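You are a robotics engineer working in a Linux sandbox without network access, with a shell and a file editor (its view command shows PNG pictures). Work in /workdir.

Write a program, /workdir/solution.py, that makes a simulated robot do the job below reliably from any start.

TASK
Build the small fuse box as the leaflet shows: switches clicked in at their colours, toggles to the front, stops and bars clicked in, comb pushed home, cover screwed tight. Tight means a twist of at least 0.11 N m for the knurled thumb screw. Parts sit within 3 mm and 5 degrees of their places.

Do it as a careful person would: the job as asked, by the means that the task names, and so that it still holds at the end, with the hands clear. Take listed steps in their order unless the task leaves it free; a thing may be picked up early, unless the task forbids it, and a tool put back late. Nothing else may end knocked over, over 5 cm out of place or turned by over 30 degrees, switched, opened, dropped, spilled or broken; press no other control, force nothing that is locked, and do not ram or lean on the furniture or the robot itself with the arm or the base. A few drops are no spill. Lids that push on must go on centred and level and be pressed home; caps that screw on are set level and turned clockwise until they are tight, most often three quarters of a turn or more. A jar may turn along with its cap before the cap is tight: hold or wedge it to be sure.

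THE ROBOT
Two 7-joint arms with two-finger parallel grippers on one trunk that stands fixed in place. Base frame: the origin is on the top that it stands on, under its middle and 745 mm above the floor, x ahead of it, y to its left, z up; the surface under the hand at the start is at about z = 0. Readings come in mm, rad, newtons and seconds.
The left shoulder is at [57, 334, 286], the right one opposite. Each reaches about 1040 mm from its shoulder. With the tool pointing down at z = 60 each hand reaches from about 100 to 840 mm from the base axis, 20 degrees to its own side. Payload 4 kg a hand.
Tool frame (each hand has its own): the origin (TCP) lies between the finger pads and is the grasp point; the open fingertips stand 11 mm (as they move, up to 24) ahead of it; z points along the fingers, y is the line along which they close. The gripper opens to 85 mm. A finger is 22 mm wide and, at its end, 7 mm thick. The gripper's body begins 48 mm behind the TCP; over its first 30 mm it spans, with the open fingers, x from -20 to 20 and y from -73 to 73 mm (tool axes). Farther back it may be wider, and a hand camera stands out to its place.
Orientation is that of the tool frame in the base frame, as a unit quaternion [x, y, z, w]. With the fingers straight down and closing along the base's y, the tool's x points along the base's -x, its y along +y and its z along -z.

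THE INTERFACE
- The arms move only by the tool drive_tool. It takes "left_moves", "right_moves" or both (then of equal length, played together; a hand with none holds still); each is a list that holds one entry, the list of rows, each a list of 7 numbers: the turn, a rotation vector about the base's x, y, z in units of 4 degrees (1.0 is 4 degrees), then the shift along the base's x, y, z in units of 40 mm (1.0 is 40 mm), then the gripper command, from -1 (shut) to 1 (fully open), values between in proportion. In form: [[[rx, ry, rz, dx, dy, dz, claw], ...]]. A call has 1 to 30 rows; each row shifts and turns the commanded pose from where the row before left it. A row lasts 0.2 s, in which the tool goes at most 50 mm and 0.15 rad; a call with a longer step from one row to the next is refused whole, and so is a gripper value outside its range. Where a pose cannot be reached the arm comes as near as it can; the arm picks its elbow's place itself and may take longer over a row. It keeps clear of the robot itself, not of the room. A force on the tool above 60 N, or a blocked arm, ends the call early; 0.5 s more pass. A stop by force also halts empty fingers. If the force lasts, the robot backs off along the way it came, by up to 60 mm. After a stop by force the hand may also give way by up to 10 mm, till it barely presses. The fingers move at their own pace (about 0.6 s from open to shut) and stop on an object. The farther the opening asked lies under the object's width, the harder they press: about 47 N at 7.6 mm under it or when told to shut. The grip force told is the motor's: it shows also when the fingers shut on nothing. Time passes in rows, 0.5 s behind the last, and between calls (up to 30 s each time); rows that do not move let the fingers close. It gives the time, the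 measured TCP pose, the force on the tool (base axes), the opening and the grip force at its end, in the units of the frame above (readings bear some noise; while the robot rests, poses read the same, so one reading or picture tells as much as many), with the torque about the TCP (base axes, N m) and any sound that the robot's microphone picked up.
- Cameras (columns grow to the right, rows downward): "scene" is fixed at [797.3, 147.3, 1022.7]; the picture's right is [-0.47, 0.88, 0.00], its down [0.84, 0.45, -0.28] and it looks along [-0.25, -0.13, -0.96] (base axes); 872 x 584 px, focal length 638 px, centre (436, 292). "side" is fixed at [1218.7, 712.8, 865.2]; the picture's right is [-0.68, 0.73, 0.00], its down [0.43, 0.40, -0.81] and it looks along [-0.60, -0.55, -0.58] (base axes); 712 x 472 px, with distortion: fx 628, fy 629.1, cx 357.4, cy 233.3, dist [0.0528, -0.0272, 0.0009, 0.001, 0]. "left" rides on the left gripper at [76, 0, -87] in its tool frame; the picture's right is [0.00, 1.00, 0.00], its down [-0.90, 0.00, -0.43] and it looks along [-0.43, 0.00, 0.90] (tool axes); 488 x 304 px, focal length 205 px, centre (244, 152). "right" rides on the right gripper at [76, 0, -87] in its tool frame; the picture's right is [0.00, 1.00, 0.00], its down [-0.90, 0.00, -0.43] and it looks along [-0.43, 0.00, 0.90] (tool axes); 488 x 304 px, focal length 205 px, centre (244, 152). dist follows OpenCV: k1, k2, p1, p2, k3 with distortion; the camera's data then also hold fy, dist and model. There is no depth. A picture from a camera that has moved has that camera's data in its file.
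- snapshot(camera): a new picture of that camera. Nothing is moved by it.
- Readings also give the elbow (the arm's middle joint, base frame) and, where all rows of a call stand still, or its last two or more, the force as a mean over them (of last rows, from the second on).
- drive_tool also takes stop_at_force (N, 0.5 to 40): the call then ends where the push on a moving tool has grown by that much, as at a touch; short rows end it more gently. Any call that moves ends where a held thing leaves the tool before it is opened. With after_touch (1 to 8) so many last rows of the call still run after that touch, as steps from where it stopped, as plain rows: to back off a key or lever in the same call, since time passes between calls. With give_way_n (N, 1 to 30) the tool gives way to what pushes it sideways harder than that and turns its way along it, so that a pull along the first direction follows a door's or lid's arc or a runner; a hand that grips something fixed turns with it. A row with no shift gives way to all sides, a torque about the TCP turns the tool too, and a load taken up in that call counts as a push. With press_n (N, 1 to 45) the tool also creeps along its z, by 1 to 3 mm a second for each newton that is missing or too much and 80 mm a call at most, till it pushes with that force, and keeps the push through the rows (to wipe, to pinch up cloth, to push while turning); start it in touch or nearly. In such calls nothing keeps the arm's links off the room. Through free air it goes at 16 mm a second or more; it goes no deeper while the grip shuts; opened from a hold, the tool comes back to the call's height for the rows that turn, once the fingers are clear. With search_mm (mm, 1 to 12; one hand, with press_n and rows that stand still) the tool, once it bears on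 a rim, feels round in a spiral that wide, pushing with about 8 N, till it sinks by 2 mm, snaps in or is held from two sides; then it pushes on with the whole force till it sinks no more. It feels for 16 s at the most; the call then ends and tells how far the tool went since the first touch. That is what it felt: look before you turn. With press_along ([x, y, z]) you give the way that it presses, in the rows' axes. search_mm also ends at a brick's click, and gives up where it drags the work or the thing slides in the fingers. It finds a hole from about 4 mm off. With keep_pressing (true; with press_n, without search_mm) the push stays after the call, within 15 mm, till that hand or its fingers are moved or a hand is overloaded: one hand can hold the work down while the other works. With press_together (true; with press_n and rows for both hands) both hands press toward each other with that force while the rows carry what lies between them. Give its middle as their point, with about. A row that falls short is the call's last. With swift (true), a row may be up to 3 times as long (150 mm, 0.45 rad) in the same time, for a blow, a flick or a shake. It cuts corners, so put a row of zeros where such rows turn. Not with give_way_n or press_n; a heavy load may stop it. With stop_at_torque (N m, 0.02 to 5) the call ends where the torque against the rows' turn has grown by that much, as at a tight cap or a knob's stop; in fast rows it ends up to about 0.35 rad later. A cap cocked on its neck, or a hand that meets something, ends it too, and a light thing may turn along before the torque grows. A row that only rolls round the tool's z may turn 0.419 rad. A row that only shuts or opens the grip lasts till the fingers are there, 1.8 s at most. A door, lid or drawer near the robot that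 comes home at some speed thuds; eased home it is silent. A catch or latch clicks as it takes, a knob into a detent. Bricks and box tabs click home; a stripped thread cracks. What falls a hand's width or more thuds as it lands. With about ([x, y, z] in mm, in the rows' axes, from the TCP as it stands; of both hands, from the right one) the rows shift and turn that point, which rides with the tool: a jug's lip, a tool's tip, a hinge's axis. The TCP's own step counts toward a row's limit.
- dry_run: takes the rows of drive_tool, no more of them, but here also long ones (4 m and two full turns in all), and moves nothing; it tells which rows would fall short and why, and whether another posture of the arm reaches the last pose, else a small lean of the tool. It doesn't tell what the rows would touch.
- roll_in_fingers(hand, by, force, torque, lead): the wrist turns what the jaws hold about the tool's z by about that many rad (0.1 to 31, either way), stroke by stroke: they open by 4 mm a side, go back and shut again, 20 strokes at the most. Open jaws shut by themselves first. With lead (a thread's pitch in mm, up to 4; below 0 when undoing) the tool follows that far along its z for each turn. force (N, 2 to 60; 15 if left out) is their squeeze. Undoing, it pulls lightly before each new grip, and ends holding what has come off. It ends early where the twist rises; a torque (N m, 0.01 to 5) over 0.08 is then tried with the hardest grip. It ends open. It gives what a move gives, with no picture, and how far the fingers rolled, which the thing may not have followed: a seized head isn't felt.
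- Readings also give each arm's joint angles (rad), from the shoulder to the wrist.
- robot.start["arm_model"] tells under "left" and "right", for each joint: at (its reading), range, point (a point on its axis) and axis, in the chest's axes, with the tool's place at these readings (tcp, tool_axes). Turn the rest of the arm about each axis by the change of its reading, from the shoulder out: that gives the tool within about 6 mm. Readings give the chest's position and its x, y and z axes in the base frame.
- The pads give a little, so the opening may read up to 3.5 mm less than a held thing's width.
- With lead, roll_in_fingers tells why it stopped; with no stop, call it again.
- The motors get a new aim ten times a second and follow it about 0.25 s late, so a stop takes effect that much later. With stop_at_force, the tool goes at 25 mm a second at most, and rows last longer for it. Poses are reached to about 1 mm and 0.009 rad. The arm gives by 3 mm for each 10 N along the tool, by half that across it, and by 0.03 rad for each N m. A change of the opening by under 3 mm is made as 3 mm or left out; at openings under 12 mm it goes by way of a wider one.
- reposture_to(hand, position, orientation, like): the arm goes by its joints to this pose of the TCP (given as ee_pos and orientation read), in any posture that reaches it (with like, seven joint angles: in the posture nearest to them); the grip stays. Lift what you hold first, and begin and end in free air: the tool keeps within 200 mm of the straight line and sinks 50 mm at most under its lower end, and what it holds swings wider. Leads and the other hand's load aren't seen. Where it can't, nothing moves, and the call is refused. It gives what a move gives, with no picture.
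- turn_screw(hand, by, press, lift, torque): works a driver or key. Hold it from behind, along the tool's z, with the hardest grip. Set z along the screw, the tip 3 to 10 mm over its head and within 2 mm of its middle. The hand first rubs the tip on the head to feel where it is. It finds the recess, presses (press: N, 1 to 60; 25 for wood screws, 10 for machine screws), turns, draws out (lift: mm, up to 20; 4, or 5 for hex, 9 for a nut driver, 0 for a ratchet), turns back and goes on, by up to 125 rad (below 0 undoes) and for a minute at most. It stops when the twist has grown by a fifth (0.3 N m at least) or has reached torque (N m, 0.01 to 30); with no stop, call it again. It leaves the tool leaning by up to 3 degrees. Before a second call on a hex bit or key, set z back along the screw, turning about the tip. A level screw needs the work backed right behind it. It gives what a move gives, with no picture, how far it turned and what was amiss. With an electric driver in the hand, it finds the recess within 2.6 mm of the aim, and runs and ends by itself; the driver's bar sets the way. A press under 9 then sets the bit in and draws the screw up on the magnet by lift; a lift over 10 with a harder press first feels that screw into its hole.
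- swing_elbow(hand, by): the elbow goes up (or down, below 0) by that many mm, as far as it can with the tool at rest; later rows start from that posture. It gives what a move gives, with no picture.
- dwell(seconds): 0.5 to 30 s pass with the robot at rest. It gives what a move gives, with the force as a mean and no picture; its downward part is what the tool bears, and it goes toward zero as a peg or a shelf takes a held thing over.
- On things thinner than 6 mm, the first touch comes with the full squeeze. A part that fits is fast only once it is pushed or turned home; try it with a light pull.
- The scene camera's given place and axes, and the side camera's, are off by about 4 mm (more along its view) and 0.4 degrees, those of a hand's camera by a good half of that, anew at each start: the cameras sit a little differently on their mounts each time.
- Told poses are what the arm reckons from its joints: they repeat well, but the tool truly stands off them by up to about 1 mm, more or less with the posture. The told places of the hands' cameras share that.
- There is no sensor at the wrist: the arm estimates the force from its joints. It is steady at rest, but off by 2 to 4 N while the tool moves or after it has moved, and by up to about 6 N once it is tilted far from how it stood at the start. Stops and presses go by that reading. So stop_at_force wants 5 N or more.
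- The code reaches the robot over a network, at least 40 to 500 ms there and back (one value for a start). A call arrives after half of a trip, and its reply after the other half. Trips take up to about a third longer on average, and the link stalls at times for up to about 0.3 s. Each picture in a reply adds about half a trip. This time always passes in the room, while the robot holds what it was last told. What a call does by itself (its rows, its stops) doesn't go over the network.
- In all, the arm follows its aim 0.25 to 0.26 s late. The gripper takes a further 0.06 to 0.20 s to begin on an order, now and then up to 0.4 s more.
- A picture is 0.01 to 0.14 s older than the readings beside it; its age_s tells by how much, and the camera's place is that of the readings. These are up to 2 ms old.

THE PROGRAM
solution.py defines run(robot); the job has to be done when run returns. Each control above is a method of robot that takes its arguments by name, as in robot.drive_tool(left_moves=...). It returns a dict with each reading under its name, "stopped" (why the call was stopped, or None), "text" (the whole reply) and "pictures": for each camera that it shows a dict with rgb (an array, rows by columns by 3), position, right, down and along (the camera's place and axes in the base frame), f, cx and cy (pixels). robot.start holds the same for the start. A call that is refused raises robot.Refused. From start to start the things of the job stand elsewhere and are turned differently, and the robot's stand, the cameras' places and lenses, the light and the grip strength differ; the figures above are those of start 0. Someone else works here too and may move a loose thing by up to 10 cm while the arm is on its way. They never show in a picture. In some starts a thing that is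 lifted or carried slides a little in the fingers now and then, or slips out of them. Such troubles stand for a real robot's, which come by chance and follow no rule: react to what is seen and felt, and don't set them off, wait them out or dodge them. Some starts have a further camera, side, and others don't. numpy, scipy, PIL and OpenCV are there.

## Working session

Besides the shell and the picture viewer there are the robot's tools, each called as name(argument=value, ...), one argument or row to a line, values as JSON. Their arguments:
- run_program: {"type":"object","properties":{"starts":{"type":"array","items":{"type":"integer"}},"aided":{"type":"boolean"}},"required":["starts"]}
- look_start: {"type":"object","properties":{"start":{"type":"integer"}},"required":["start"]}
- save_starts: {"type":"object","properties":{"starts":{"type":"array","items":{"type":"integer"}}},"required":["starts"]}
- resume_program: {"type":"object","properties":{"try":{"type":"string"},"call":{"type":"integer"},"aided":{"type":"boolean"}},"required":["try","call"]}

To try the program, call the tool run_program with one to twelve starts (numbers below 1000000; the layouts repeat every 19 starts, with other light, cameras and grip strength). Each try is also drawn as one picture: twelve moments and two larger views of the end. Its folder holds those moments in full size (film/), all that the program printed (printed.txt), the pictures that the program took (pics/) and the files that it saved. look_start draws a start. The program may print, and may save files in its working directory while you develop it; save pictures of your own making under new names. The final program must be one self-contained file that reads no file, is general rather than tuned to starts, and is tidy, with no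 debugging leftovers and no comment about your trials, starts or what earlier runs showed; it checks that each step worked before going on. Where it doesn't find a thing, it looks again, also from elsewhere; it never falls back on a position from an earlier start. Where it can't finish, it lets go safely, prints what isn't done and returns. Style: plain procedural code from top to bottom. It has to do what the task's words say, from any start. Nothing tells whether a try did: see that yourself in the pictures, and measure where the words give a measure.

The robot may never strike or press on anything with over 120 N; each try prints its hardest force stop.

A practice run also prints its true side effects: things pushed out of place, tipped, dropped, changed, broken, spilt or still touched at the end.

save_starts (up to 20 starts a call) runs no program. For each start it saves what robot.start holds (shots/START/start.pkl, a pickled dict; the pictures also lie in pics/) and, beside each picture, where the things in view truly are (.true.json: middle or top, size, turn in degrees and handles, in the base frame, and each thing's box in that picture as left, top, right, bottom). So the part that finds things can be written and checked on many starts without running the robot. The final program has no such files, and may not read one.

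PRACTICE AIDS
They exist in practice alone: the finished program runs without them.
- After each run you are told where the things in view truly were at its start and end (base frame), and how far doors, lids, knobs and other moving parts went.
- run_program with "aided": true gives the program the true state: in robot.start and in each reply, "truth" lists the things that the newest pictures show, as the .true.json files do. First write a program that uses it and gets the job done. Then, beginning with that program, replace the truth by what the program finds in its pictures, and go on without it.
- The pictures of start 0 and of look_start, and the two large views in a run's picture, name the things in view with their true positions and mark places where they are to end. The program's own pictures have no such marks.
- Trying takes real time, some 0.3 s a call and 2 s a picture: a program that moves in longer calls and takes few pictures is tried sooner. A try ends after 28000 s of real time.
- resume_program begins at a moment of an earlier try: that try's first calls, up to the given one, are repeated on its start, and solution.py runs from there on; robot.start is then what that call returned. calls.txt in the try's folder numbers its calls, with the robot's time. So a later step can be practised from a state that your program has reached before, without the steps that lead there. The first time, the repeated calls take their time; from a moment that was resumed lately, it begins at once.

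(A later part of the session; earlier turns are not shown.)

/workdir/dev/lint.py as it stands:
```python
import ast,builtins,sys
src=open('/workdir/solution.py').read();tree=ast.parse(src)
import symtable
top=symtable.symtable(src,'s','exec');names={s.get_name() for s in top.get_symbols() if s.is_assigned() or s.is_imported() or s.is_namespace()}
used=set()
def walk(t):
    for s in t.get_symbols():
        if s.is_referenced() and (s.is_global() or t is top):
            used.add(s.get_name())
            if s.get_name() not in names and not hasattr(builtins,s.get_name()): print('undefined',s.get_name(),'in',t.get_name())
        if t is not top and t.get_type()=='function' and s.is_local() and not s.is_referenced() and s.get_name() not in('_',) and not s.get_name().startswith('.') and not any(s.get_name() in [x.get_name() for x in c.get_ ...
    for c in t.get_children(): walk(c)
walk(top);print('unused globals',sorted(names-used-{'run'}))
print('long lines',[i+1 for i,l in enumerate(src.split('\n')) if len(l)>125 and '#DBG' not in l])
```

```bash
cd /workdir && cat src/65_fasten.py src/70_job.py; cat build.py
```

```text
# ---------------------------------------------------------------- fastening

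def seated_tool(way):
    """The tool pose that has the held thing in its seat."""
    return state.base.pose @ way @ inverse(state.held.hold)


def bring_over(seat, gap, aside=0.0):
    """Bring the held thing down to this gap over its seat, so far aside along the rail. Gives the way it fits, or None."""
    hand = state.held.hand
    for _ in range(3):
        way = choose_seat(hand, seat)
        if way is None or not travel(hand, hover(seated_tool(way))):
            break
        if CHANCE.random() < TEST.get("drop_seat", 0): test_drop(hand)  #DBG
        planned, picture = seated_tool(way), look(hand)
        if not (check_hold(picture) and check_base(picture)):
            break
        goal = seated_tool(way)
        if gap_between(goal, planned)[0] > 20 or gap_between(goal, planned)[1] > 5:
            continue
        offset = shift(*aside * state.base.pose[:3, 0])
        settle(hand, offset @ raised(goal, tool(hand)[2, 3]))
        if lower(hand, offset @ hover(goal, gap)) and check_base(look(hand)):
            log("  lined up", (seated_tool(way) - goal)[:3, 3], gap_between(seated_tool(way), goal)[1])  #DBG
            if max(gap_between(seated_tool(way), goal)) < 4:
                return way
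        rise(hand, goal[2, 3] + LIFT)
    return None


def has_snapped():
    return "snap" in "".join(state.heard)


def push(hand, way, most, rest):
    """Push on in short steps, giving way to the sides, till something snaps or the force is reached."""
    trace = []  #DBG
    for _ in range(14):
        felt = force(hand) - rest
        along = -felt @ way
        trace.append(f"{tool(hand)[:3, 3] @ way:.1f}:{along:.0f}")  #DBG
        if along > most or has_snapped():
            break
        if move(hand, shift(*(4 * way + 0.25 * (felt + along * way) * (along > 6))) @ state.aim[hand])["stopped"]:
            break
    log("  push", *trace, state.heard, felt)  #DBG
    move(hand, tool(hand))


def feel_in(seated, rim):
    """Lower the held thing past a rim so far over its seat; where it lands on the rim, try again round about."""
    hand = state.held.hand
    for x, y in sorted(grid(1.4, 1.4, 0.7), key=np.linalg.norm)[:21]:
        aim = shift(*state.base.pose[:3, :2] @ [x, y]) @ seated
        settle(hand, hover(aim, rim + 4))
        move(hand, hover(aim, rim - 4.5), step=3)
        log("  feel", x, y, (tool(hand) - seated)[:3, 3], force(hand))  #DBG
        if tool(hand)[2, 3] < seated[2, 3] + rim - 3:
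            lower(hand, hover(aim, -2))
            log("  felt in", (tool(hand) - seated)[:3, 3], force(hand))  #DBG
            return tool(hand)[2, 3] < seated[2, 3] + 3.5
        move(hand, hover(aim, rim + 4))
    return False


def is_at(thing, seat, leeway=(3, 3, 3), angle=5):
    """Whether a thing is no farther from a seat than the leeway along each axis of the kit, and no more askew."""
    pose = inverse(state.base.pose) @ thing.pose
    return any((np.abs((pose - way)[:3] @ np.r_[thing.kind.middle, 1]) < leeway).all() and gap_between(pose, way)[1] < angle
               for way in seats_for(thing.kind, seat))


def sits_at(thing, seat, leeway=(2, 2, 2), angle=4):
    """Check in pictures, from where the hand is or else from other sides, that a thing sits at a seat."""
    place = apply(state.base.pose @ seat, thing.kind.middle)
    hand = hand_for(place)
    for view in range(3):
        if view and not all(travel(hand, pose) for pose in views_of(hand, place, 2, 240)[view - 1:view]):
            continue
        picture, thing.pose, thing.views = look(hand), state.base.pose @ seat, []
        if check_base(picture):
            thing.pose, share = fit([picture], thing.kind.shape, state.base.pose @ seat, [2, 2, 0.4, 0.5, 0.5, 2],
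                                    surroundings(thing), pivot=shift(*thing.kind.middle))
            log("  sits", (inverse(state.base.pose @ seat) @ thing.pose)[:3, 3], gap_between(state.base.pose @ seat, thing.pose)[1], "share", share)  #DBG
            if share > LEAST_SHARE and is_at(thing, seat, leeway, angle):
                return True
    return False


def build_in(thing, seat):
    """If the thing is seen in its seat, it counts as a piece of the base from now on."""
    if not sits_at(thing, seat):
        return False
    state.base.kind = built_kind(state.base.kind.blocks + [(seat @ pose, *rest) for pose, *rest in thing.kind.blocks])
    state.things = [one for one in state.things if one is not thing]
    state.built.append((thing.name, seat))  #DBG
    return True


def click_in(seat):
    """Press the held switch, stop or bar into its seat till it clicks."""
    thing, hand = state.held, state.held.hand
    aside = 0.0 if "bar" in thing.name else 2.5 * (np.sign(seat[0, 3]) if "stop" in thing.name else 1)
    for attempt in range(3):
        way = bring_over(seat, 12, aside)
        if way is None:
            return
        seated = shift(*0.1 * aside * state.base.pose[:3, 0]) @ seated_tool(way)
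        settle(hand, hover(seated, 10))
        rest = force(hand)
        lower(hand, hover(seated, 1))
        log("  down", (tool(hand) - seated)[:3, 3], force(hand) - rest)  #DBG
        if tool(hand)[2, 3] < seated[2, 3] + 4:
            push(hand, DOWN, 44 + 4 * attempt, rest)
        thing.fast = has_snapped() or not lower(hand, hover(tool(hand), 15))
        if thing.fast:
            return let_go(state.base.pose @ way)
        rise(hand, seated[2, 3] + LIFT)


def check_click(thing, seat):
    return thing.fast and is_at(thing, seat) and build_in(thing, seat)


def lay_on_ribs(seat):
    """Lay the held comb on its ribs, in front of the switches."""
    hand, way = state.held.hand, bring_over(seat, 12)
    if way is not None:
        settle(hand, hover(seated_tool(way), 10))
        lower(hand, hover(seated_tool(way), -1.5))
        let_go(state.base.pose @ way)


def push_home(thing, seat):
    """Push the comb along its ribs into the switches, with the tips of the shut fingers."""
    if not (is_at(thing, shift(y=7) @ seat, (5, 17, 3), 10) and check_base(look(hand_for(middle_of(thing))))):
        return False
    hand, way = hand_for(middle_of(thing)), state.base.pose[:3, 1]
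    poses = [state.base.pose @ shift(COMB_X + 2.5, COMB_Y - 22.5, RIB_TOP + 2.5) @ about_z(angle) @ POINT_DOWN
             @ shift(z=-fingertip(0)) for angle in (90, -90)]
    home = min(poses, key=lambda pose: posture_for(hand, pose)[1] + gap_between(pose, tool(hand))[1] / 300)
    start = shift(*-32 * way) @ home
    set_fingers(hand, 0)
    if travel(hand, hover(start)) and lower(hand, start):
        log("COMB READY")  #DBG
        look(hand)  #DBG
        settle(hand, start)
        move(hand, shift(*0.5 * way) @ home, step=3)
        log("  comb", (tool(hand) - home)[:3, 3], force(hand), state.heard)  #DBG
        move(hand, shift(*-6 * way) @ home)
    rise(hand, home[2, 3] + LIFT)
    set_fingers(hand, OPEN)
    return build_in(thing, shift(COMB_X, COMB_Y, RIB_TOP))


def slip_in(seat):
    """Lower the held cover over the switches, or the held screw into its hole."""
    hand, rim = state.held.hand, SCREW_DROP if state.held.name == "screw" else COVER_DROP
    for _ in range(3):
        way = bring_over(seat, rim + 13)
        if way is None:
            return
        seated = seated_tool(way)
        if feel_in(seated, rim):
            return let_go(state.base.pose @ way)
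        rise(hand, seated[2, 3] + LIFT)


def check_cover(thing, seat):
    return is_at(thing, seat) and build_in(thing, seat)


def tighten(hand, grasp):
    """Turn the screw between the open fingers clockwise, stroke by stroke, till they slip on it. False if they never do."""
    twists = []
    for _ in range(60):
        set_fingers(hand, 0)
        if not 17 < opening(hand) < 26:
            break
        drive(hand, [hover(grasp, -1) @ about_z(angle) for angle in (-10, 10, 30)])
        lag = 30 - np.degrees(turn_vector(inverse(grasp) @ tool(hand))[2])
        twists.append((state.readings[hand + "_ft_torque"][2] + lag / 2.2) / 2)
        log("  stroke", len(twists), state.readings[hand + "_ft_torque"][2], lag, force(hand), opening(hand))  #DBG
        grasp = shift(*0.08 * force(hand)[:2]) @ grasp
        set_fingers(hand, 28)
        if len(twists) > 12 and np.mean(twists[-3:]) > np.median(twists[:-3]) + 0.16:
            return True
        drive(hand, [grasp @ about_z(angle) for angle in (10, -10, -30)])
    set_fingers(hand, 28)
    return False


def turn_tight(thing, seat):
    """Screw in the thumb screw that stands in its hole."""
    if not is_at(thing, shift(z=-THREAD / 2) @ seat, (3, 3, THREAD), 20):
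        return False
    tight = shift(z=-THREAD) @ seat
    grasps = [(hand, state.base.pose @ tight @ shift(z=15) @ about_z(flip) @ POINT_DOWN @ shift(z=-fingertip(22)))
              for hand in HANDS for flip in (0, 180)]
    hand, grasp = min(grasps, key=lambda pair: 0.4 * is_parked(pair[0]) + gap_between(pair[1], tool(pair[0]))[1] / 500
                      + max(posture_for(pair[0], pair[1] @ about_z(angle))[1] for angle in range(-30, 31, 15)))
    set_fingers(hand, 28)
    if not (travel(hand, hover(grasp, 50)) and (sits_at(thing, seat) or sits_at(thing, tight))):
        return False
    grasp = shift(*(thing.pose - grasp)[:2, 3]) @ grasp
    slipped = travel(hand, hover(grasp, 50)) and settle(hand, hover(grasp, 28)) and lower(hand, grasp) \
        and settle(hand, grasp @ about_z(-30)) and tighten(hand, grasp)
    move(hand, raised(grasp, tool(hand)[2, 3]))
    rise(hand, grasp[2, 3] + 50)
    return slipped and build_in(thing, tight)


def install(name, seat, bring_in, finish):
    """Fetch a thing of this name, by way of the mat where it needs another grip, bring it into its seat and finish it."""
    seen, chosen, setbacks = None, None, 0
    log("=====", name, "cpu", time.process_time(), "MB", resource.getrusage(resource.RUSAGE_SELF).ru_maxrss // 1000)  #DBG
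    for _ in range(80):
        things = [thing for thing in state.things if thing.name == name and thing.pose is not None]
        if any(finish(thing, seat) for thing in things):
            return True
        plans = [(*choose_grip(thing, seat), thing) for thing in [one for one in things if one is chosen] or things]
        cost, hand, grip, thing = min(plans, key=lambda plan: plan[0], default=(np.inf, None, None, None))
        if cost == np.inf:
            log("no plan", len(things))  #DBG
            setbacks += 1
            if setbacks > 4:
                break
            look_again(thing) if thing and setbacks % 2 else search(name, setbacks > 1)
            continue
        above = hover(thing.pose @ grip.pose)
        distance, angle = gap_between(tool(hand), above)
        log("plan", hand, "cost", cost, "grip", grip.width, grip.seats, "tool", above[:3, 3], heading(above[:3, 0]), "lean", np.degrees(np.arccos(-above[2, 2] * 0.999999)))  #DBG
        if seen is not thing or distance > 30 or angle > 15:
            seen = thing if travel(hand, above) and locate(hand, thing) else None
            if seen is None:
                look_again(thing)
            continue
        seen, chosen = None, thing
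        try:
            if not pick_up(hand, thing, grip):
                look_again(thing)
                continue
            setbacks = 0
            if check_hold(look(hand)):
                bring_in(seat)
            if state.held:
                put_down(seat)
        except Dropped:
            after_drop()
            search(name, False)
    return False
# ---------------------------------------------------------------- the job

STEPS = [*[(colour + " switch", shift(x, RAIL_Y, RAIL_TOP - NOTCH), click_in, check_click)
           for (colour, _), x in zip(SWITCH_ROW, SWITCH_X)],
         *[("end stop", shift(94.4 * end, RAIL_Y, RAIL_TOP - NOTCH), click_in, check_click) for end in (-1, 1)],
         ("blue bar", shift(-POCKET_X, POCKET_Y, PLATE_TOP), click_in, check_click),
         ("green bar", shift(POCKET_X, POCKET_Y, PLATE_TOP), click_in, check_click),
         ("comb", shift(COMB_X, COMB_Y - 20, RIB_TOP), lay_on_ribs, push_home),
         ("cover", shift(0, 0, PLATE_TOP), slip_in, check_cover),
         *[("screw", shift(POST_X * end, RAIL_Y, PLATE_TOP + COVER_TOP - SCREW_DROP), slip_in, turn_tight)
           for end in (-1, 1)]]


def get_ready(robot):
    """Clear the view, find the mat and everything on it, and learn how the cameras sit."""
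    take_over(robot)
    state.lens = inverse(tool("left")) @ picture_of(robot.start["pictures"]["left"], "left").told
    state.mount, state.mat_tones = {camera: np.eye(4) for camera in ("scene", *HANDS)}, {}
    state.things = [SimpleNamespace(name=name, kind=KINDS[name], pose=None, last=None, views=[], failed=[], fast=False)
                    for name in ["base", *[step[0] for step in STEPS], "holder", "holder"]]
    state.base = state.things[0]
    for hand in HANDS:
        reposture(hand, parking(hand), posture_for(hand, parking(hand))[0])
    for _ in range(3):
        picture = look("scene")
        state.bench = find_bench(picture)
        if state.bench is None:
            continue
        for thing in state.things:
            thing.pose = None
        spot_missing(picture, [1e6])
        seen_at = state.base.pose
        if seen_at is not None and all(calibrate(hand) for hand in HANDS[::-1]):
            correction = state.base.pose @ inverse(seen_at)
            state.mount["scene"] = inverse(picture.told) @ correction @ camera_pose(picture)
            log("scene correction", (state.base.pose - seen_at)[:3, 3])  #DBG
            fit([picture], state.base.kind.shape, state.base.pose, np.full(6, 1e-3), [], [4] * 3 + [0.2] * 3, (3, 2, 1.5))
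            state.bench = find_bench(picture)
            for thing in state.things[1:]:
                thing.pose = None
            spot_missing(picture)
            log("ready: missing", [thing.name for thing in state.things if thing.pose is None])  #DBG
            return True
    return False


def run(robot):
    if "resume" in TEST:  #DBG
        exec(open("/workdir/dev/resume.py").read(), globals())  #DBG
        return resume(robot)  #DBG
    done = 0
    if get_ready(robot):
        while done < len(STEPS) and install(*STEPS[done]):
            done += 1
    for hand in HANDS:
        park(hand)
    log("END", done, "cpu", time.process_time())  #DBG
    look("scene")  #DBG
    print("Not done: " + ", ".join(step[0] for step in STEPS[done:]) if done < len(STEPS) else "The fuse box is built.")
"""concatenates src/*.py into solution.py; 'final' strips the debug lines"""
import glob,sys,re
final='final' in sys.argv
parts=[open(f).read().strip('\n') for f in sorted(glob.glob('/workdir/src/*.py'))]
text=parts[0]+'\n\n'+'\n\n\n'.join(parts[1:])+'\n'
if final:
    out=[]
    for l in text.split('\n'):
        if '#DBG' in l:
            rest=l.split('#DBG',1)[1]
            if rest.strip(): out.append(rest)
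        else: out.append(l)
    text='\n'.join(out)
open('/workdir/solution.py','w').write(text)
print(len(text.split('\n')),'lines')
```

```bash
cd /workdir && python build.py && python dev/lint.py | grep -v "unused local" | head; cat dev/test.txt; cat dev/R.py; cat dev/pn.py; cat dev/t10.py
```

```text
1885 lines
undefined resume in run
unused globals ['PAD', '_', 'switch_kind', 'turn_tight']
long lines [1336]
{}
"""offline replay from dump.pkl"""
from D import *
import time
def records(run):
    out=[]
    with open(run+'/dump.pkl','rb') as f:
        while True:
            try: out.append(pickle.load(f))
            except EOFError: return out
def rundir(n,s): return f'/workdir/runs/{n:03d}_start{s}'
_kinds={}
def restore(rec,robot=None):
    if robot is None: robot=SimpleNamespace(start=pickle.load(open('/workdir/shots/0/start.pkl','rb')))
    take_over(robot)
    state.readings.update(rec['readings']); state.calls=rec['call']
    state.mount,state.mat_tones,state.bench,state.lens=dict(rec['mount']),dict(rec['mat_tones']),rec['bench'],rec['lens']
    state.width,state.aim,state.built=dict(rec['width']),dict(rec['aim']),list(rec['built'])
    state.things=[SimpleNamespace(**t,kind=KINDS[t['name']],views=[]) for t in rec['things']];state.base=state.things[0]
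    for t in state.things:
        if hasattr(t,'grip'): t.grip=min(t.kind.grips,key=lambda g:np.abs(g.pose-t.grip.pose).sum())
    state.held=([t for t,h in zip(state.things,rec['held']) if h]+[None])[0]
    key=len(rec['built'])
    if key:
        if key not in _kinds: _kinds[key]=built_kind(KINDS['base'].blocks+[(seat@p,*r) for n,seat in rec['built'] for p,*r in KINDS[n].blocks])
        state.base.kind=_kinds[key]
    data=dict(rec['data'],rgb=cv2.imdecode(rec['jpg'],1))
    p=picture_of(data,rec['camera']);p.raw=data['rgb'];return p
def at(recs,call): return [r for r in recs if r['call']<=call][-1]
def overlay(p,W,s=2,others=[]):
    im=cv2.resize(p.raw,None,fx=s,fy=s,interpolation=cv2.INTER_CUBIC)
    for sh,q in W:
        for u,v in visible_edges(p,sh,q,others)[1]: im[int(v*s),int(u*s)]=(0,255,0);im[int(v*s),int(u*s)-1]=(255,0,255)
    return im
def log(*words):
    print(" ".join(f"{w:.2f}" if isinstance(w,(float,np.floating)) else np.array2string(w,precision=1,suppress_small=True,separator=",").replace(" ","") if isinstance(w,np.ndarray) else str(w) for w in words))
import L; L.log=log
"""picture file of a call: pn.py run_dir call..."""
import sys,glob
def pn(d,*calls):
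    snaps=[int(l.split()[0]) for l in open(d+'/calls.txt') if 'snapshot' in l]
    files=sorted([f for f in glob.glob(d+'/pics/*.png') if not f.split('/')[-1].startswith('000_')],key=lambda f:int(f.split('/')[-1].split('_')[0]))
    files=files[len(files)-len(snaps):] if len(files)>=len(snaps) else [None]*(len(snaps)-len(files))+files
    return [files[max(i for i,s in enumerate(snaps) if s<=c)] for c in calls]
if __name__=='__main__': print(*pn(sys.argv[1],*map(int,sys.argv[2:])))
from V import *
def log(*a): pass
import L; L.log=log
ims=[]
for s,name,drop in ((9,'end stop',('switch',)),(14,'blue bar',('switch','stop')),(3,'end stop',('switch',))):
    d=[x for x in DATA if num(x)==s][0]
    reset(s);W,B,T=truth(s);mk();state.held=None
    state.lens=state.cam_in_tool
    p=pic(sorted(glob.glob(d+f'/pics/*_scene.png'))[1])
    state.bench=find_bench(p);spot_missing(p)
    ims.append(overlay(p,WW(),1))
    state.things=[t for t in state.things if not any(k in t.name for k in drop)]
    for th in state.things:
        if th.name==name and th.pose is not None:
            print(s,name,middle_of(th),th.pose[2,:3],heading(th.pose[:3,0]),[ (t['centre'],t['yaw'],t['tilt']) for t in T if NAME[t['name']]==name])
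            g=grounds_for(th)
            for gr in th.kind.grips:
                P=th.pose@gr.pose;lean=np.degrees(np.arccos(-P[2,2]*.99999))
                if lean<(35 if 'stop' in name else 62) and abs(P[2,1])<.3: print('   w',gr.width,gr.seats,'lean',round(lean),'x',round(heading(P[:3,0])),'strain',[round(float(max(posture_for(h,q)[1] for q in (P,hover(P)))),1) for h in HANDS],'room',room_for(P,gr.width,g)[1],round(clearance(g[2],apply(P,hand_outline(round(gr.width+6)))),1))
            if s!=14: break
show(ims[:2],2)
```

run_program(
  starts=[8,10,11,1,0,2],
)

```text
start 8: the program ran to its end; ended at 1225 s after 666 calls; force stops 0; side effects: none; picture: runs/024_start8/film.png
truly, at the start (base frame, mm): fuse box base middle [469.0, 77.0, 46.0], turned -177.0 degrees; busbar comb middle [554.0, -295.0, 16.0], turned 90.0 degrees; fuse box cover middle [407.0, -250.0, 43.0], turned 90.0 degrees; main switch middle [467.0, 275.0, 46.0], turned 90.0 degrees; earth trip middle [467.0, 343.0, 46.0], turned 90.0 degrees; orange breaker middle [350.0, 215.0, 46.0], turned 90.0 degrees; yellow breaker middle [350.0, 265.0, 46.0], turned 90.0 degrees; yellow breaker middle [467.0, 215.0, 46.0], turned 90.0 degrees; orange breaker middle [350.0, 365.0, 46.0], turned 90.0 degrees; purple breaker middle [350.0, 315.0, 46.0], turned 90.0 degrees; purple breaker middle [350.0, 415.0, 46.0], turned 90.0 degrees; rail end stop middle [446.0, 415.0, 26.0], turned -180.0 degrees; rail end stop middle [488.0, 415.0, 26.0], turned 180.0 degrees; neutral bar middle [555.0, 255.0, 20.0], turned 90.0 degrees; earth bar middle [555.0, 370.0, 20.0], turned 90.0 degrees; knurled thumb screw middle [560.0, -185.0, 23.0], turned 90.0 degrees
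truly, at the end (base frame, mm): fuse box base middle [469.0, 76.0, 46.0], turned -177.0 degrees; busbar comb middle [440.0, 112.0, 56.0], turned -177.0 degrees; fuse box cover middle [468.0, 76.0, 67.0], turned -177.0 degrees; main switch middle [541.0, 74.0, 72.0], turned -177.0 degrees; earth trip middle [505.0, 72.0, 72.0], turned -177.0 degrees; orange breaker middle [478.0, 71.0, 72.0], turned -178.0 degrees; yellow breaker middle [442.0, 69.0, 72.0], turned -178.0 degrees; yellow breaker middle [460.0, 70.0, 72.0], turned -177.0 degrees; orange breaker middle [424.0, 69.0, 72.0], turned -177.0 degrees; purple breaker middle [388.0, 67.0, 72.0], turned -178.0 degrees; purple breaker middle [406.0, 68.0, 72.0], turned -177.0 degrees; rail end stop middle [374.0, 66.0, 52.0], turned 2.0 degrees; rail end stop middle [563.0, 75.0, 52.0], turned 2.0 degrees; neutral bar middle [522.0, 2.0, 44.0], turned 3.0 degrees; earth bar middle [422.0, -2.0, 44.0], turned 2.0 degrees; knurled thumb screw middle [560.0, -185.0, 23.0], turned 90.0 degrees
Not done: screw, screw

start 10: the program ran to its end; ended at 1303 s after 722 calls; force stops 0; side effects: none; picture: runs/024_start10/film.png
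truly, at the start (base frame, mm): fuse box base middle [544.0, -35.0, 46.0], turned -133.0 degrees; busbar comb middle [325.0, -318.0, 16.0], turned 45.0 degrees; fuse box cover middle [252.0, -182.0, 43.0], turned 45.0 degrees; main switch middle [666.0, 147.0, 46.0], turned 45.0 degrees; earth trip middle [714.0, 195.0, 46.0], turned 45.0 degrees; orange breaker middle [541.0, 187.0, 46.0], turned 45.0 degrees; yellow breaker middle [576.0, 223.0, 46.0], turned 45.0 degrees; yellow breaker middle [624.0, 105.0, 46.0], turned 45.0 degrees; orange breaker middle [647.0, 294.0, 46.0], turned 45.0 degrees; purple breaker middle [612.0, 258.0, 46.0], turned 45.0 degrees; purple breaker middle [682.0, 329.0, 46.0], turned 45.0 degrees; rail end stop middle [750.0, 261.0, 26.0], turned 135.0 degrees; rail end stop middle [780.0, 231.0, 26.0], turned 135.0 degrees; neutral bar middle [714.0, 71.0, 20.0], turned 45.0 degrees; earth bar middle [795.0, 152.0, 20.0], turned 45.0 degrees; knurled thumb screw middle [407.0, -244.0, 23.0], turned 45.0 degrees
truly, at the end (base frame, mm): fuse box base middle [544.0, -35.0, 46.0], turned -133.0 degrees; busbar comb middle [499.0, -29.0, 56.0], turned -133.0 degrees; fuse box cover middle [544.0, -36.0, 67.0], turned -133.0 degrees; main switch middle [597.0, 14.0, 72.0], turned -133.0 degrees; earth trip middle [572.0, -12.0, 72.0], turned -133.0 degrees; orange breaker middle [554.0, -32.0, 72.0], turned -133.0 degrees; yellow breaker middle [530.0, -59.0, 72.0], turned -132.0 degrees; yellow breaker middle [542.0, -45.0, 72.0], turned -133.0 degrees; orange breaker middle [518.0, -72.0, 72.0], turned -132.0 degrees; purple breaker middle [505.0, -85.0, 72.0], turned -133.0 degrees; purple breaker middle [493.0, -98.0, 72.0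], turned -133.0 degrees; rail end stop middle [612.0, 31.0, 52.0], turned 48.0 degrees; rail end stop middle [484.0, -109.0, 52.0], turned 47.0 degrees; neutral bar middle [634.0, -50.0, 44.0], turned 47.0 degrees; earth bar middle [567.0, -124.0, 44.0], turned 48.0 degrees; knurled thumb screw middle [729.0, 195.0, 20.0], turned -136.0 degrees
Not done: screw, screw

start 11: the program ran to its end; ended at 1197 s after 636 calls; force stops 0; side effects: none; picture: runs/024_start11/film.png
truly, at the start (base frame, mm): fuse box base middle [456.0, -2.0, 46.0], turned -170.0 degrees; busbar comb middle [554.0, -345.0, 16.0], turned 90.0 degrees; fuse box cover middle [407.0, -300.0, 43.0], turned 90.0 degrees; main switch middle [467.0, 225.0, 46.0], turned 90.0 degrees; earth trip middle [467.0, 293.0, 46.0], turned 90.0 degrees; orange breaker middle [350.0, 165.0, 46.0], turned 90.0 degrees; yellow breaker middle [350.0, 215.0, 46.0], turned 90.0 degrees; yellow breaker middle [467.0, 165.0, 46.0], turned 90.0 degrees; orange breaker middle [350.0, 315.0, 46.0], turned 90.0 degrees; purple breaker middle [350.0, 265.0, 46.0], turned 90.0 degrees; purple breaker middle [350.0, 365.0, 46.0], turned 90.0 degrees; rail end stop middle [446.0, 365.0, 26.0], turned 180.0 degrees; rail end stop middle [488.0, 365.0, 26.0], turned 180.0 degrees; neutral bar middle [555.0, 205.0, 20.0], turned 90.0 degrees; earth bar middle [555.0, 320.0, 20.0], turned 90.0 degrees; knurled thumb screw middle [560.0, -235.0, 23.0], turned 90.0 degrees
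truly, at the end (base frame, mm): fuse box base middle [456.0, -3.0, 46.0], turned -170.0 degrees; busbar comb middle [424.0, 30.0, 56.0], turned -170.0 degrees; fuse box cover middle [456.0, -2.0, 67.0], turned -170.0 degrees; main switch middle [528.0, 4.0, 72.0], turned -170.0 degrees; earth trip middle [492.0, -2.0, 72.0], turned -170.0 degrees; orange breaker middle [466.0, -7.0, 72.0], turned -170.0 degrees; yellow breaker middle [430.0, -13.0, 72.0], turned -170.0 degrees; yellow breaker middle [448.0, -10.0, 72.0], turned -170.0 degrees; orange breaker middle [413.0, -16.0, 72.0], turned -170.0 degrees; purple breaker middle [395.0, -19.0, 72.0], turned -170.0 degrees; purple breaker middle [377.0, -22.0, 72.0], turned -170.0 degrees; rail end stop middle [364.0, -24.0, 52.0], turned -171.0 degrees; rail end stop middle [550.0, 8.0, 52.0], turned 10.0 degrees; neutral bar middle [518.0, -70.0, 44.0], turned 10.0 degrees; earth bar middle [420.0, -87.0, 44.0], turned 10.0 degrees; knurled thumb screw middle [560.0, -235.0, 23.0], turned 90.0 degrees
Not done: screw, screw

start 1: the program ran to its end; ended at 1328 s after 807 calls; force stops 0; side effects: none; picture: runs/024_start1/film.png
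truly, at the start (base frame, mm): fuse box base middle [455.0, -69.0, 46.0], turned -178.0 degrees; busbar comb middle [554.0, -395.0, 16.0], turned 90.0 degrees; fuse box cover middle [407.0, -350.0, 43.0], turned 90.0 degrees; main switch middle [467.0, 175.0, 46.0], turned 90.0 degrees; earth trip middle [467.0, 243.0, 46.0], turned 90.0 degrees; orange breaker middle [350.0, 115.0, 46.0], turned 90.0 degrees; yellow breaker middle [350.0, 165.0, 46.0], turned 90.0 degrees; yellow breaker middle [467.0, 115.0, 46.0], turned 90.0 degrees; orange breaker middle [350.0, 265.0, 46.0], turned 90.0 degrees; purple breaker middle [350.0, 215.0, 46.0], turned 90.0 degrees; purple breaker middle [350.0, 315.0, 46.0], turned 90.0 degrees; rail end stop middle [446.0, 315.0, 26.0], turned -180.0 degrees; rail end stop middle [488.0, 315.0, 26.0], turned -180.0 degrees; neutral bar middle [555.0, 155.0, 20.0], turned 90.0 degrees; earth bar middle [562.0, 261.0, 16.0], turned 96.0 degrees; knurled thumb screw middle [560.0, -285.0, 23.0], turned 90.0 degrees
truly, at the end (base frame, mm): fuse box base middle [456.0, -69.0, 46.0], turned -178.0 degrees; busbar comb middle [428.0, -32.0, 56.0], turned -178.0 degrees; fuse box cover middle [457.0, -69.0, 67.0], turned -178.0 degrees; main switch middle [528.0, -72.0, 72.0], turned -179.0 degrees; earth trip middle [492.0, -73.0, 72.0], turned -178.0 degrees; orange breaker middle [465.0, -74.0, 72.0], turned -178.0 degrees; yellow breaker middle [447.0, -75.0, 72.0], turned -178.0 degrees; yellow breaker middle [429.0, -75.0, 72.0], turned -178.0 degrees; orange breaker middle [411.0, -76.0, 72.0], turned -178.0 degrees; purple breaker middle [393.0, -77.0, 72.0], turned -178.0 degrees; purple breaker middle [375.0, -77.0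, 72.0], turned -178.0 degrees; rail end stop middle [362.0, -78.0, 52.0], turned -178.0 degrees; rail end stop middle [551.0, -71.0, 52.0], turned -178.0 degrees; neutral bar middle [508.0, -144.0, 44.0], turned 2.0 degrees; earth bar middle [409.0, -147.0, 44.0], turned 2.0 degrees; knurled thumb screw middle [410.0, -372.0, 22.0], turned 68.0 degrees
Not done: screw, screw

start 0: the program ran to its end; ended at 1259 s after 710 calls; force stops 0; side effects: none; picture: runs/024_start0/film.png
truly, at the start (base frame, mm): fuse box base middle [453.0, -91.0, 46.0], turned 179.0 degrees; busbar comb middle [554.0, -395.0, 16.0], turned 90.0 degrees; fuse box cover middle [407.0, -350.0, 43.0], turned 90.0 degrees; main switch middle [467.0, 175.0, 46.0], turned 90.0 degrees; earth trip middle [467.0, 243.0, 46.0], turned 90.0 degrees; orange breaker middle [350.0, 115.0, 46.0], turned 90.0 degrees; yellow breaker middle [350.0, 165.0, 46.0], turned 90.0 degrees; yellow breaker middle [467.0, 115.0, 46.0], turned 90.0 degrees; orange breaker middle [350.0, 265.0, 46.0], turned 90.0 degrees; purple breaker middle [350.0, 215.0, 46.0], turned 90.0 degrees; purple breaker middle [350.0, 315.0, 46.0], turned 90.0 degrees; rail end stop middle [446.0, 315.0, 26.0], turned -180.0 degrees; rail end stop middle [488.0, 315.0, 26.0], turned 180.0 degrees; neutral bar middle [555.0, 155.0, 20.0], turned 90.0 degrees; earth bar middle [555.0, 270.0, 20.0], turned 90.0 degrees; knurled thumb screw middle [560.0, -285.0, 23.0], turned 90.0 degrees
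truly, at the end (base frame, mm): fuse box base middle [456.0, -92.0, 46.0], turned 179.0 degrees; busbar comb middle [429.0, -53.0, 56.0], turned 179.0 degrees; fuse box cover middle [456.0, -92.0, 67.0], turned 179.0 degrees; main switch middle [528.0, -98.0, 72.0], turned 179.0 degrees; earth trip middle [492.0, -97.0, 72.0], turned 179.0 degrees; orange breaker middle [465.0, -97.0, 72.0], turned 179.0 degrees; yellow breaker middle [447.0, -97.0, 72.0], turned 179.0 degrees; yellow breaker middle [429.0, -96.0, 72.0], turned 179.0 degrees; orange breaker middle [411.0, -96.0, 72.0], turned 179.0 degrees; purple breaker middle [393.0, -96.0, 72.0], turned 179.0 degrees; purple breaker middle [375.0, -96.0, 72.0], turned 179.0 degrees; rail end stop middle [361.0, -95.0, 52.0], turned 179.0 degrees; rail end stop middle [550.0, -98.0, 52.0], turned 0.0 degrees; neutral bar middle [505.0, -169.0, 44.0], turned -1.0 degrees; earth bar middle [405.0, -167.0, 44.0], turned 179.0 degrees; knurled thumb screw middle [561.0, -285.0, 23.0], turned 90.0 degrees
Not done: screw, screw

start 2: the program ran to its end; ended at 1203 s after 781 calls; force stops 0; side effects: none; picture: runs/024_start2/film.png
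truly, at the start (base frame, mm): fuse box base middle [497.0, -12.0, 46.0], turned 135.0 degrees; busbar comb middle [813.0, -170.0, 16.0], turned 135.0 degrees; fuse box cover middle [677.0, -242.0, 43.0], turned 135.0 degrees; main switch middle [348.0, 171.0, 46.0], turned 135.0 degrees; earth trip middle [314.0, 226.0, 27.0], turned 108.0 degrees; orange breaker middle [308.0, 46.0, 46.0], turned 135.0 degrees; yellow breaker middle [272.0, 81.0, 46.0], turned 135.0 degrees; yellow breaker middle [390.0, 129.0, 46.0], turned 135.0 degrees; orange breaker middle [201.0, 152.0, 46.0], turned 135.0 degrees; purple breaker middle [237.0, 117.0, 46.0], turned 135.0 degrees; purple breaker middle [166.0, 187.0, 46.0], turned 135.0 degrees; rail end stop middle [234.0, 255.0, 26.0], turned -135.0 degrees; rail end stop middle [264.0, 285.0, 26.0], turned -135.0 degrees; neutral bar middle [424.0, 219.0, 20.0], turned 135.0 degrees; earth bar middle [343.0, 301.0, 20.0], turned 135.0 degrees; knurled thumb screw middle [730.0, -101.0, 22.0], turned -170.0 degrees
truly, at the end (base frame, mm): fuse box base middle [498.0, -12.0, 46.0], turned 135.0 degrees; busbar comb middle [506.0, 34.0, 56.0], turned 135.0 degrees; fuse box cover middle [498.0, -10.0, 67.0], turned 135.0 degrees; main switch middle [545.0, -66.0, 72.0], turned 135.0 degrees; earth trip middle [519.0, -41.0, 72.0], turned 135.0 degrees; orange breaker middle [500.0, -21.0, 72.0], turned 135.0 degrees; yellow breaker middle [475.0, 4.0, 72.0], turned 135.0 degrees; yellow breaker middle [488.0, -9.0, 72.0], turned 135.0 degrees; orange breaker middle [462.0, 17.0, 72.0], turned 135.0 degrees; purple breaker middle [449.0, 30.0, 72.0], turned 135.0 degrees; purple breaker middle [437.0, 42.0, 72.0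], turned 135.0 degrees; rail end stop middle [561.0, -82.0, 52.0], turned 135.0 degrees; rail end stop middle [427.0, 52.0, 52.0], turned -45.0 degrees; neutral bar middle [479.0, -101.0, 44.0], turned 135.0 degrees; earth bar middle [408.0, -30.0, 44.0], turned 135.0 degrees; knurled thumb screw middle [703.0, -114.0, 22.0], turned 42.0 degrees
Not done: screw, screw
```

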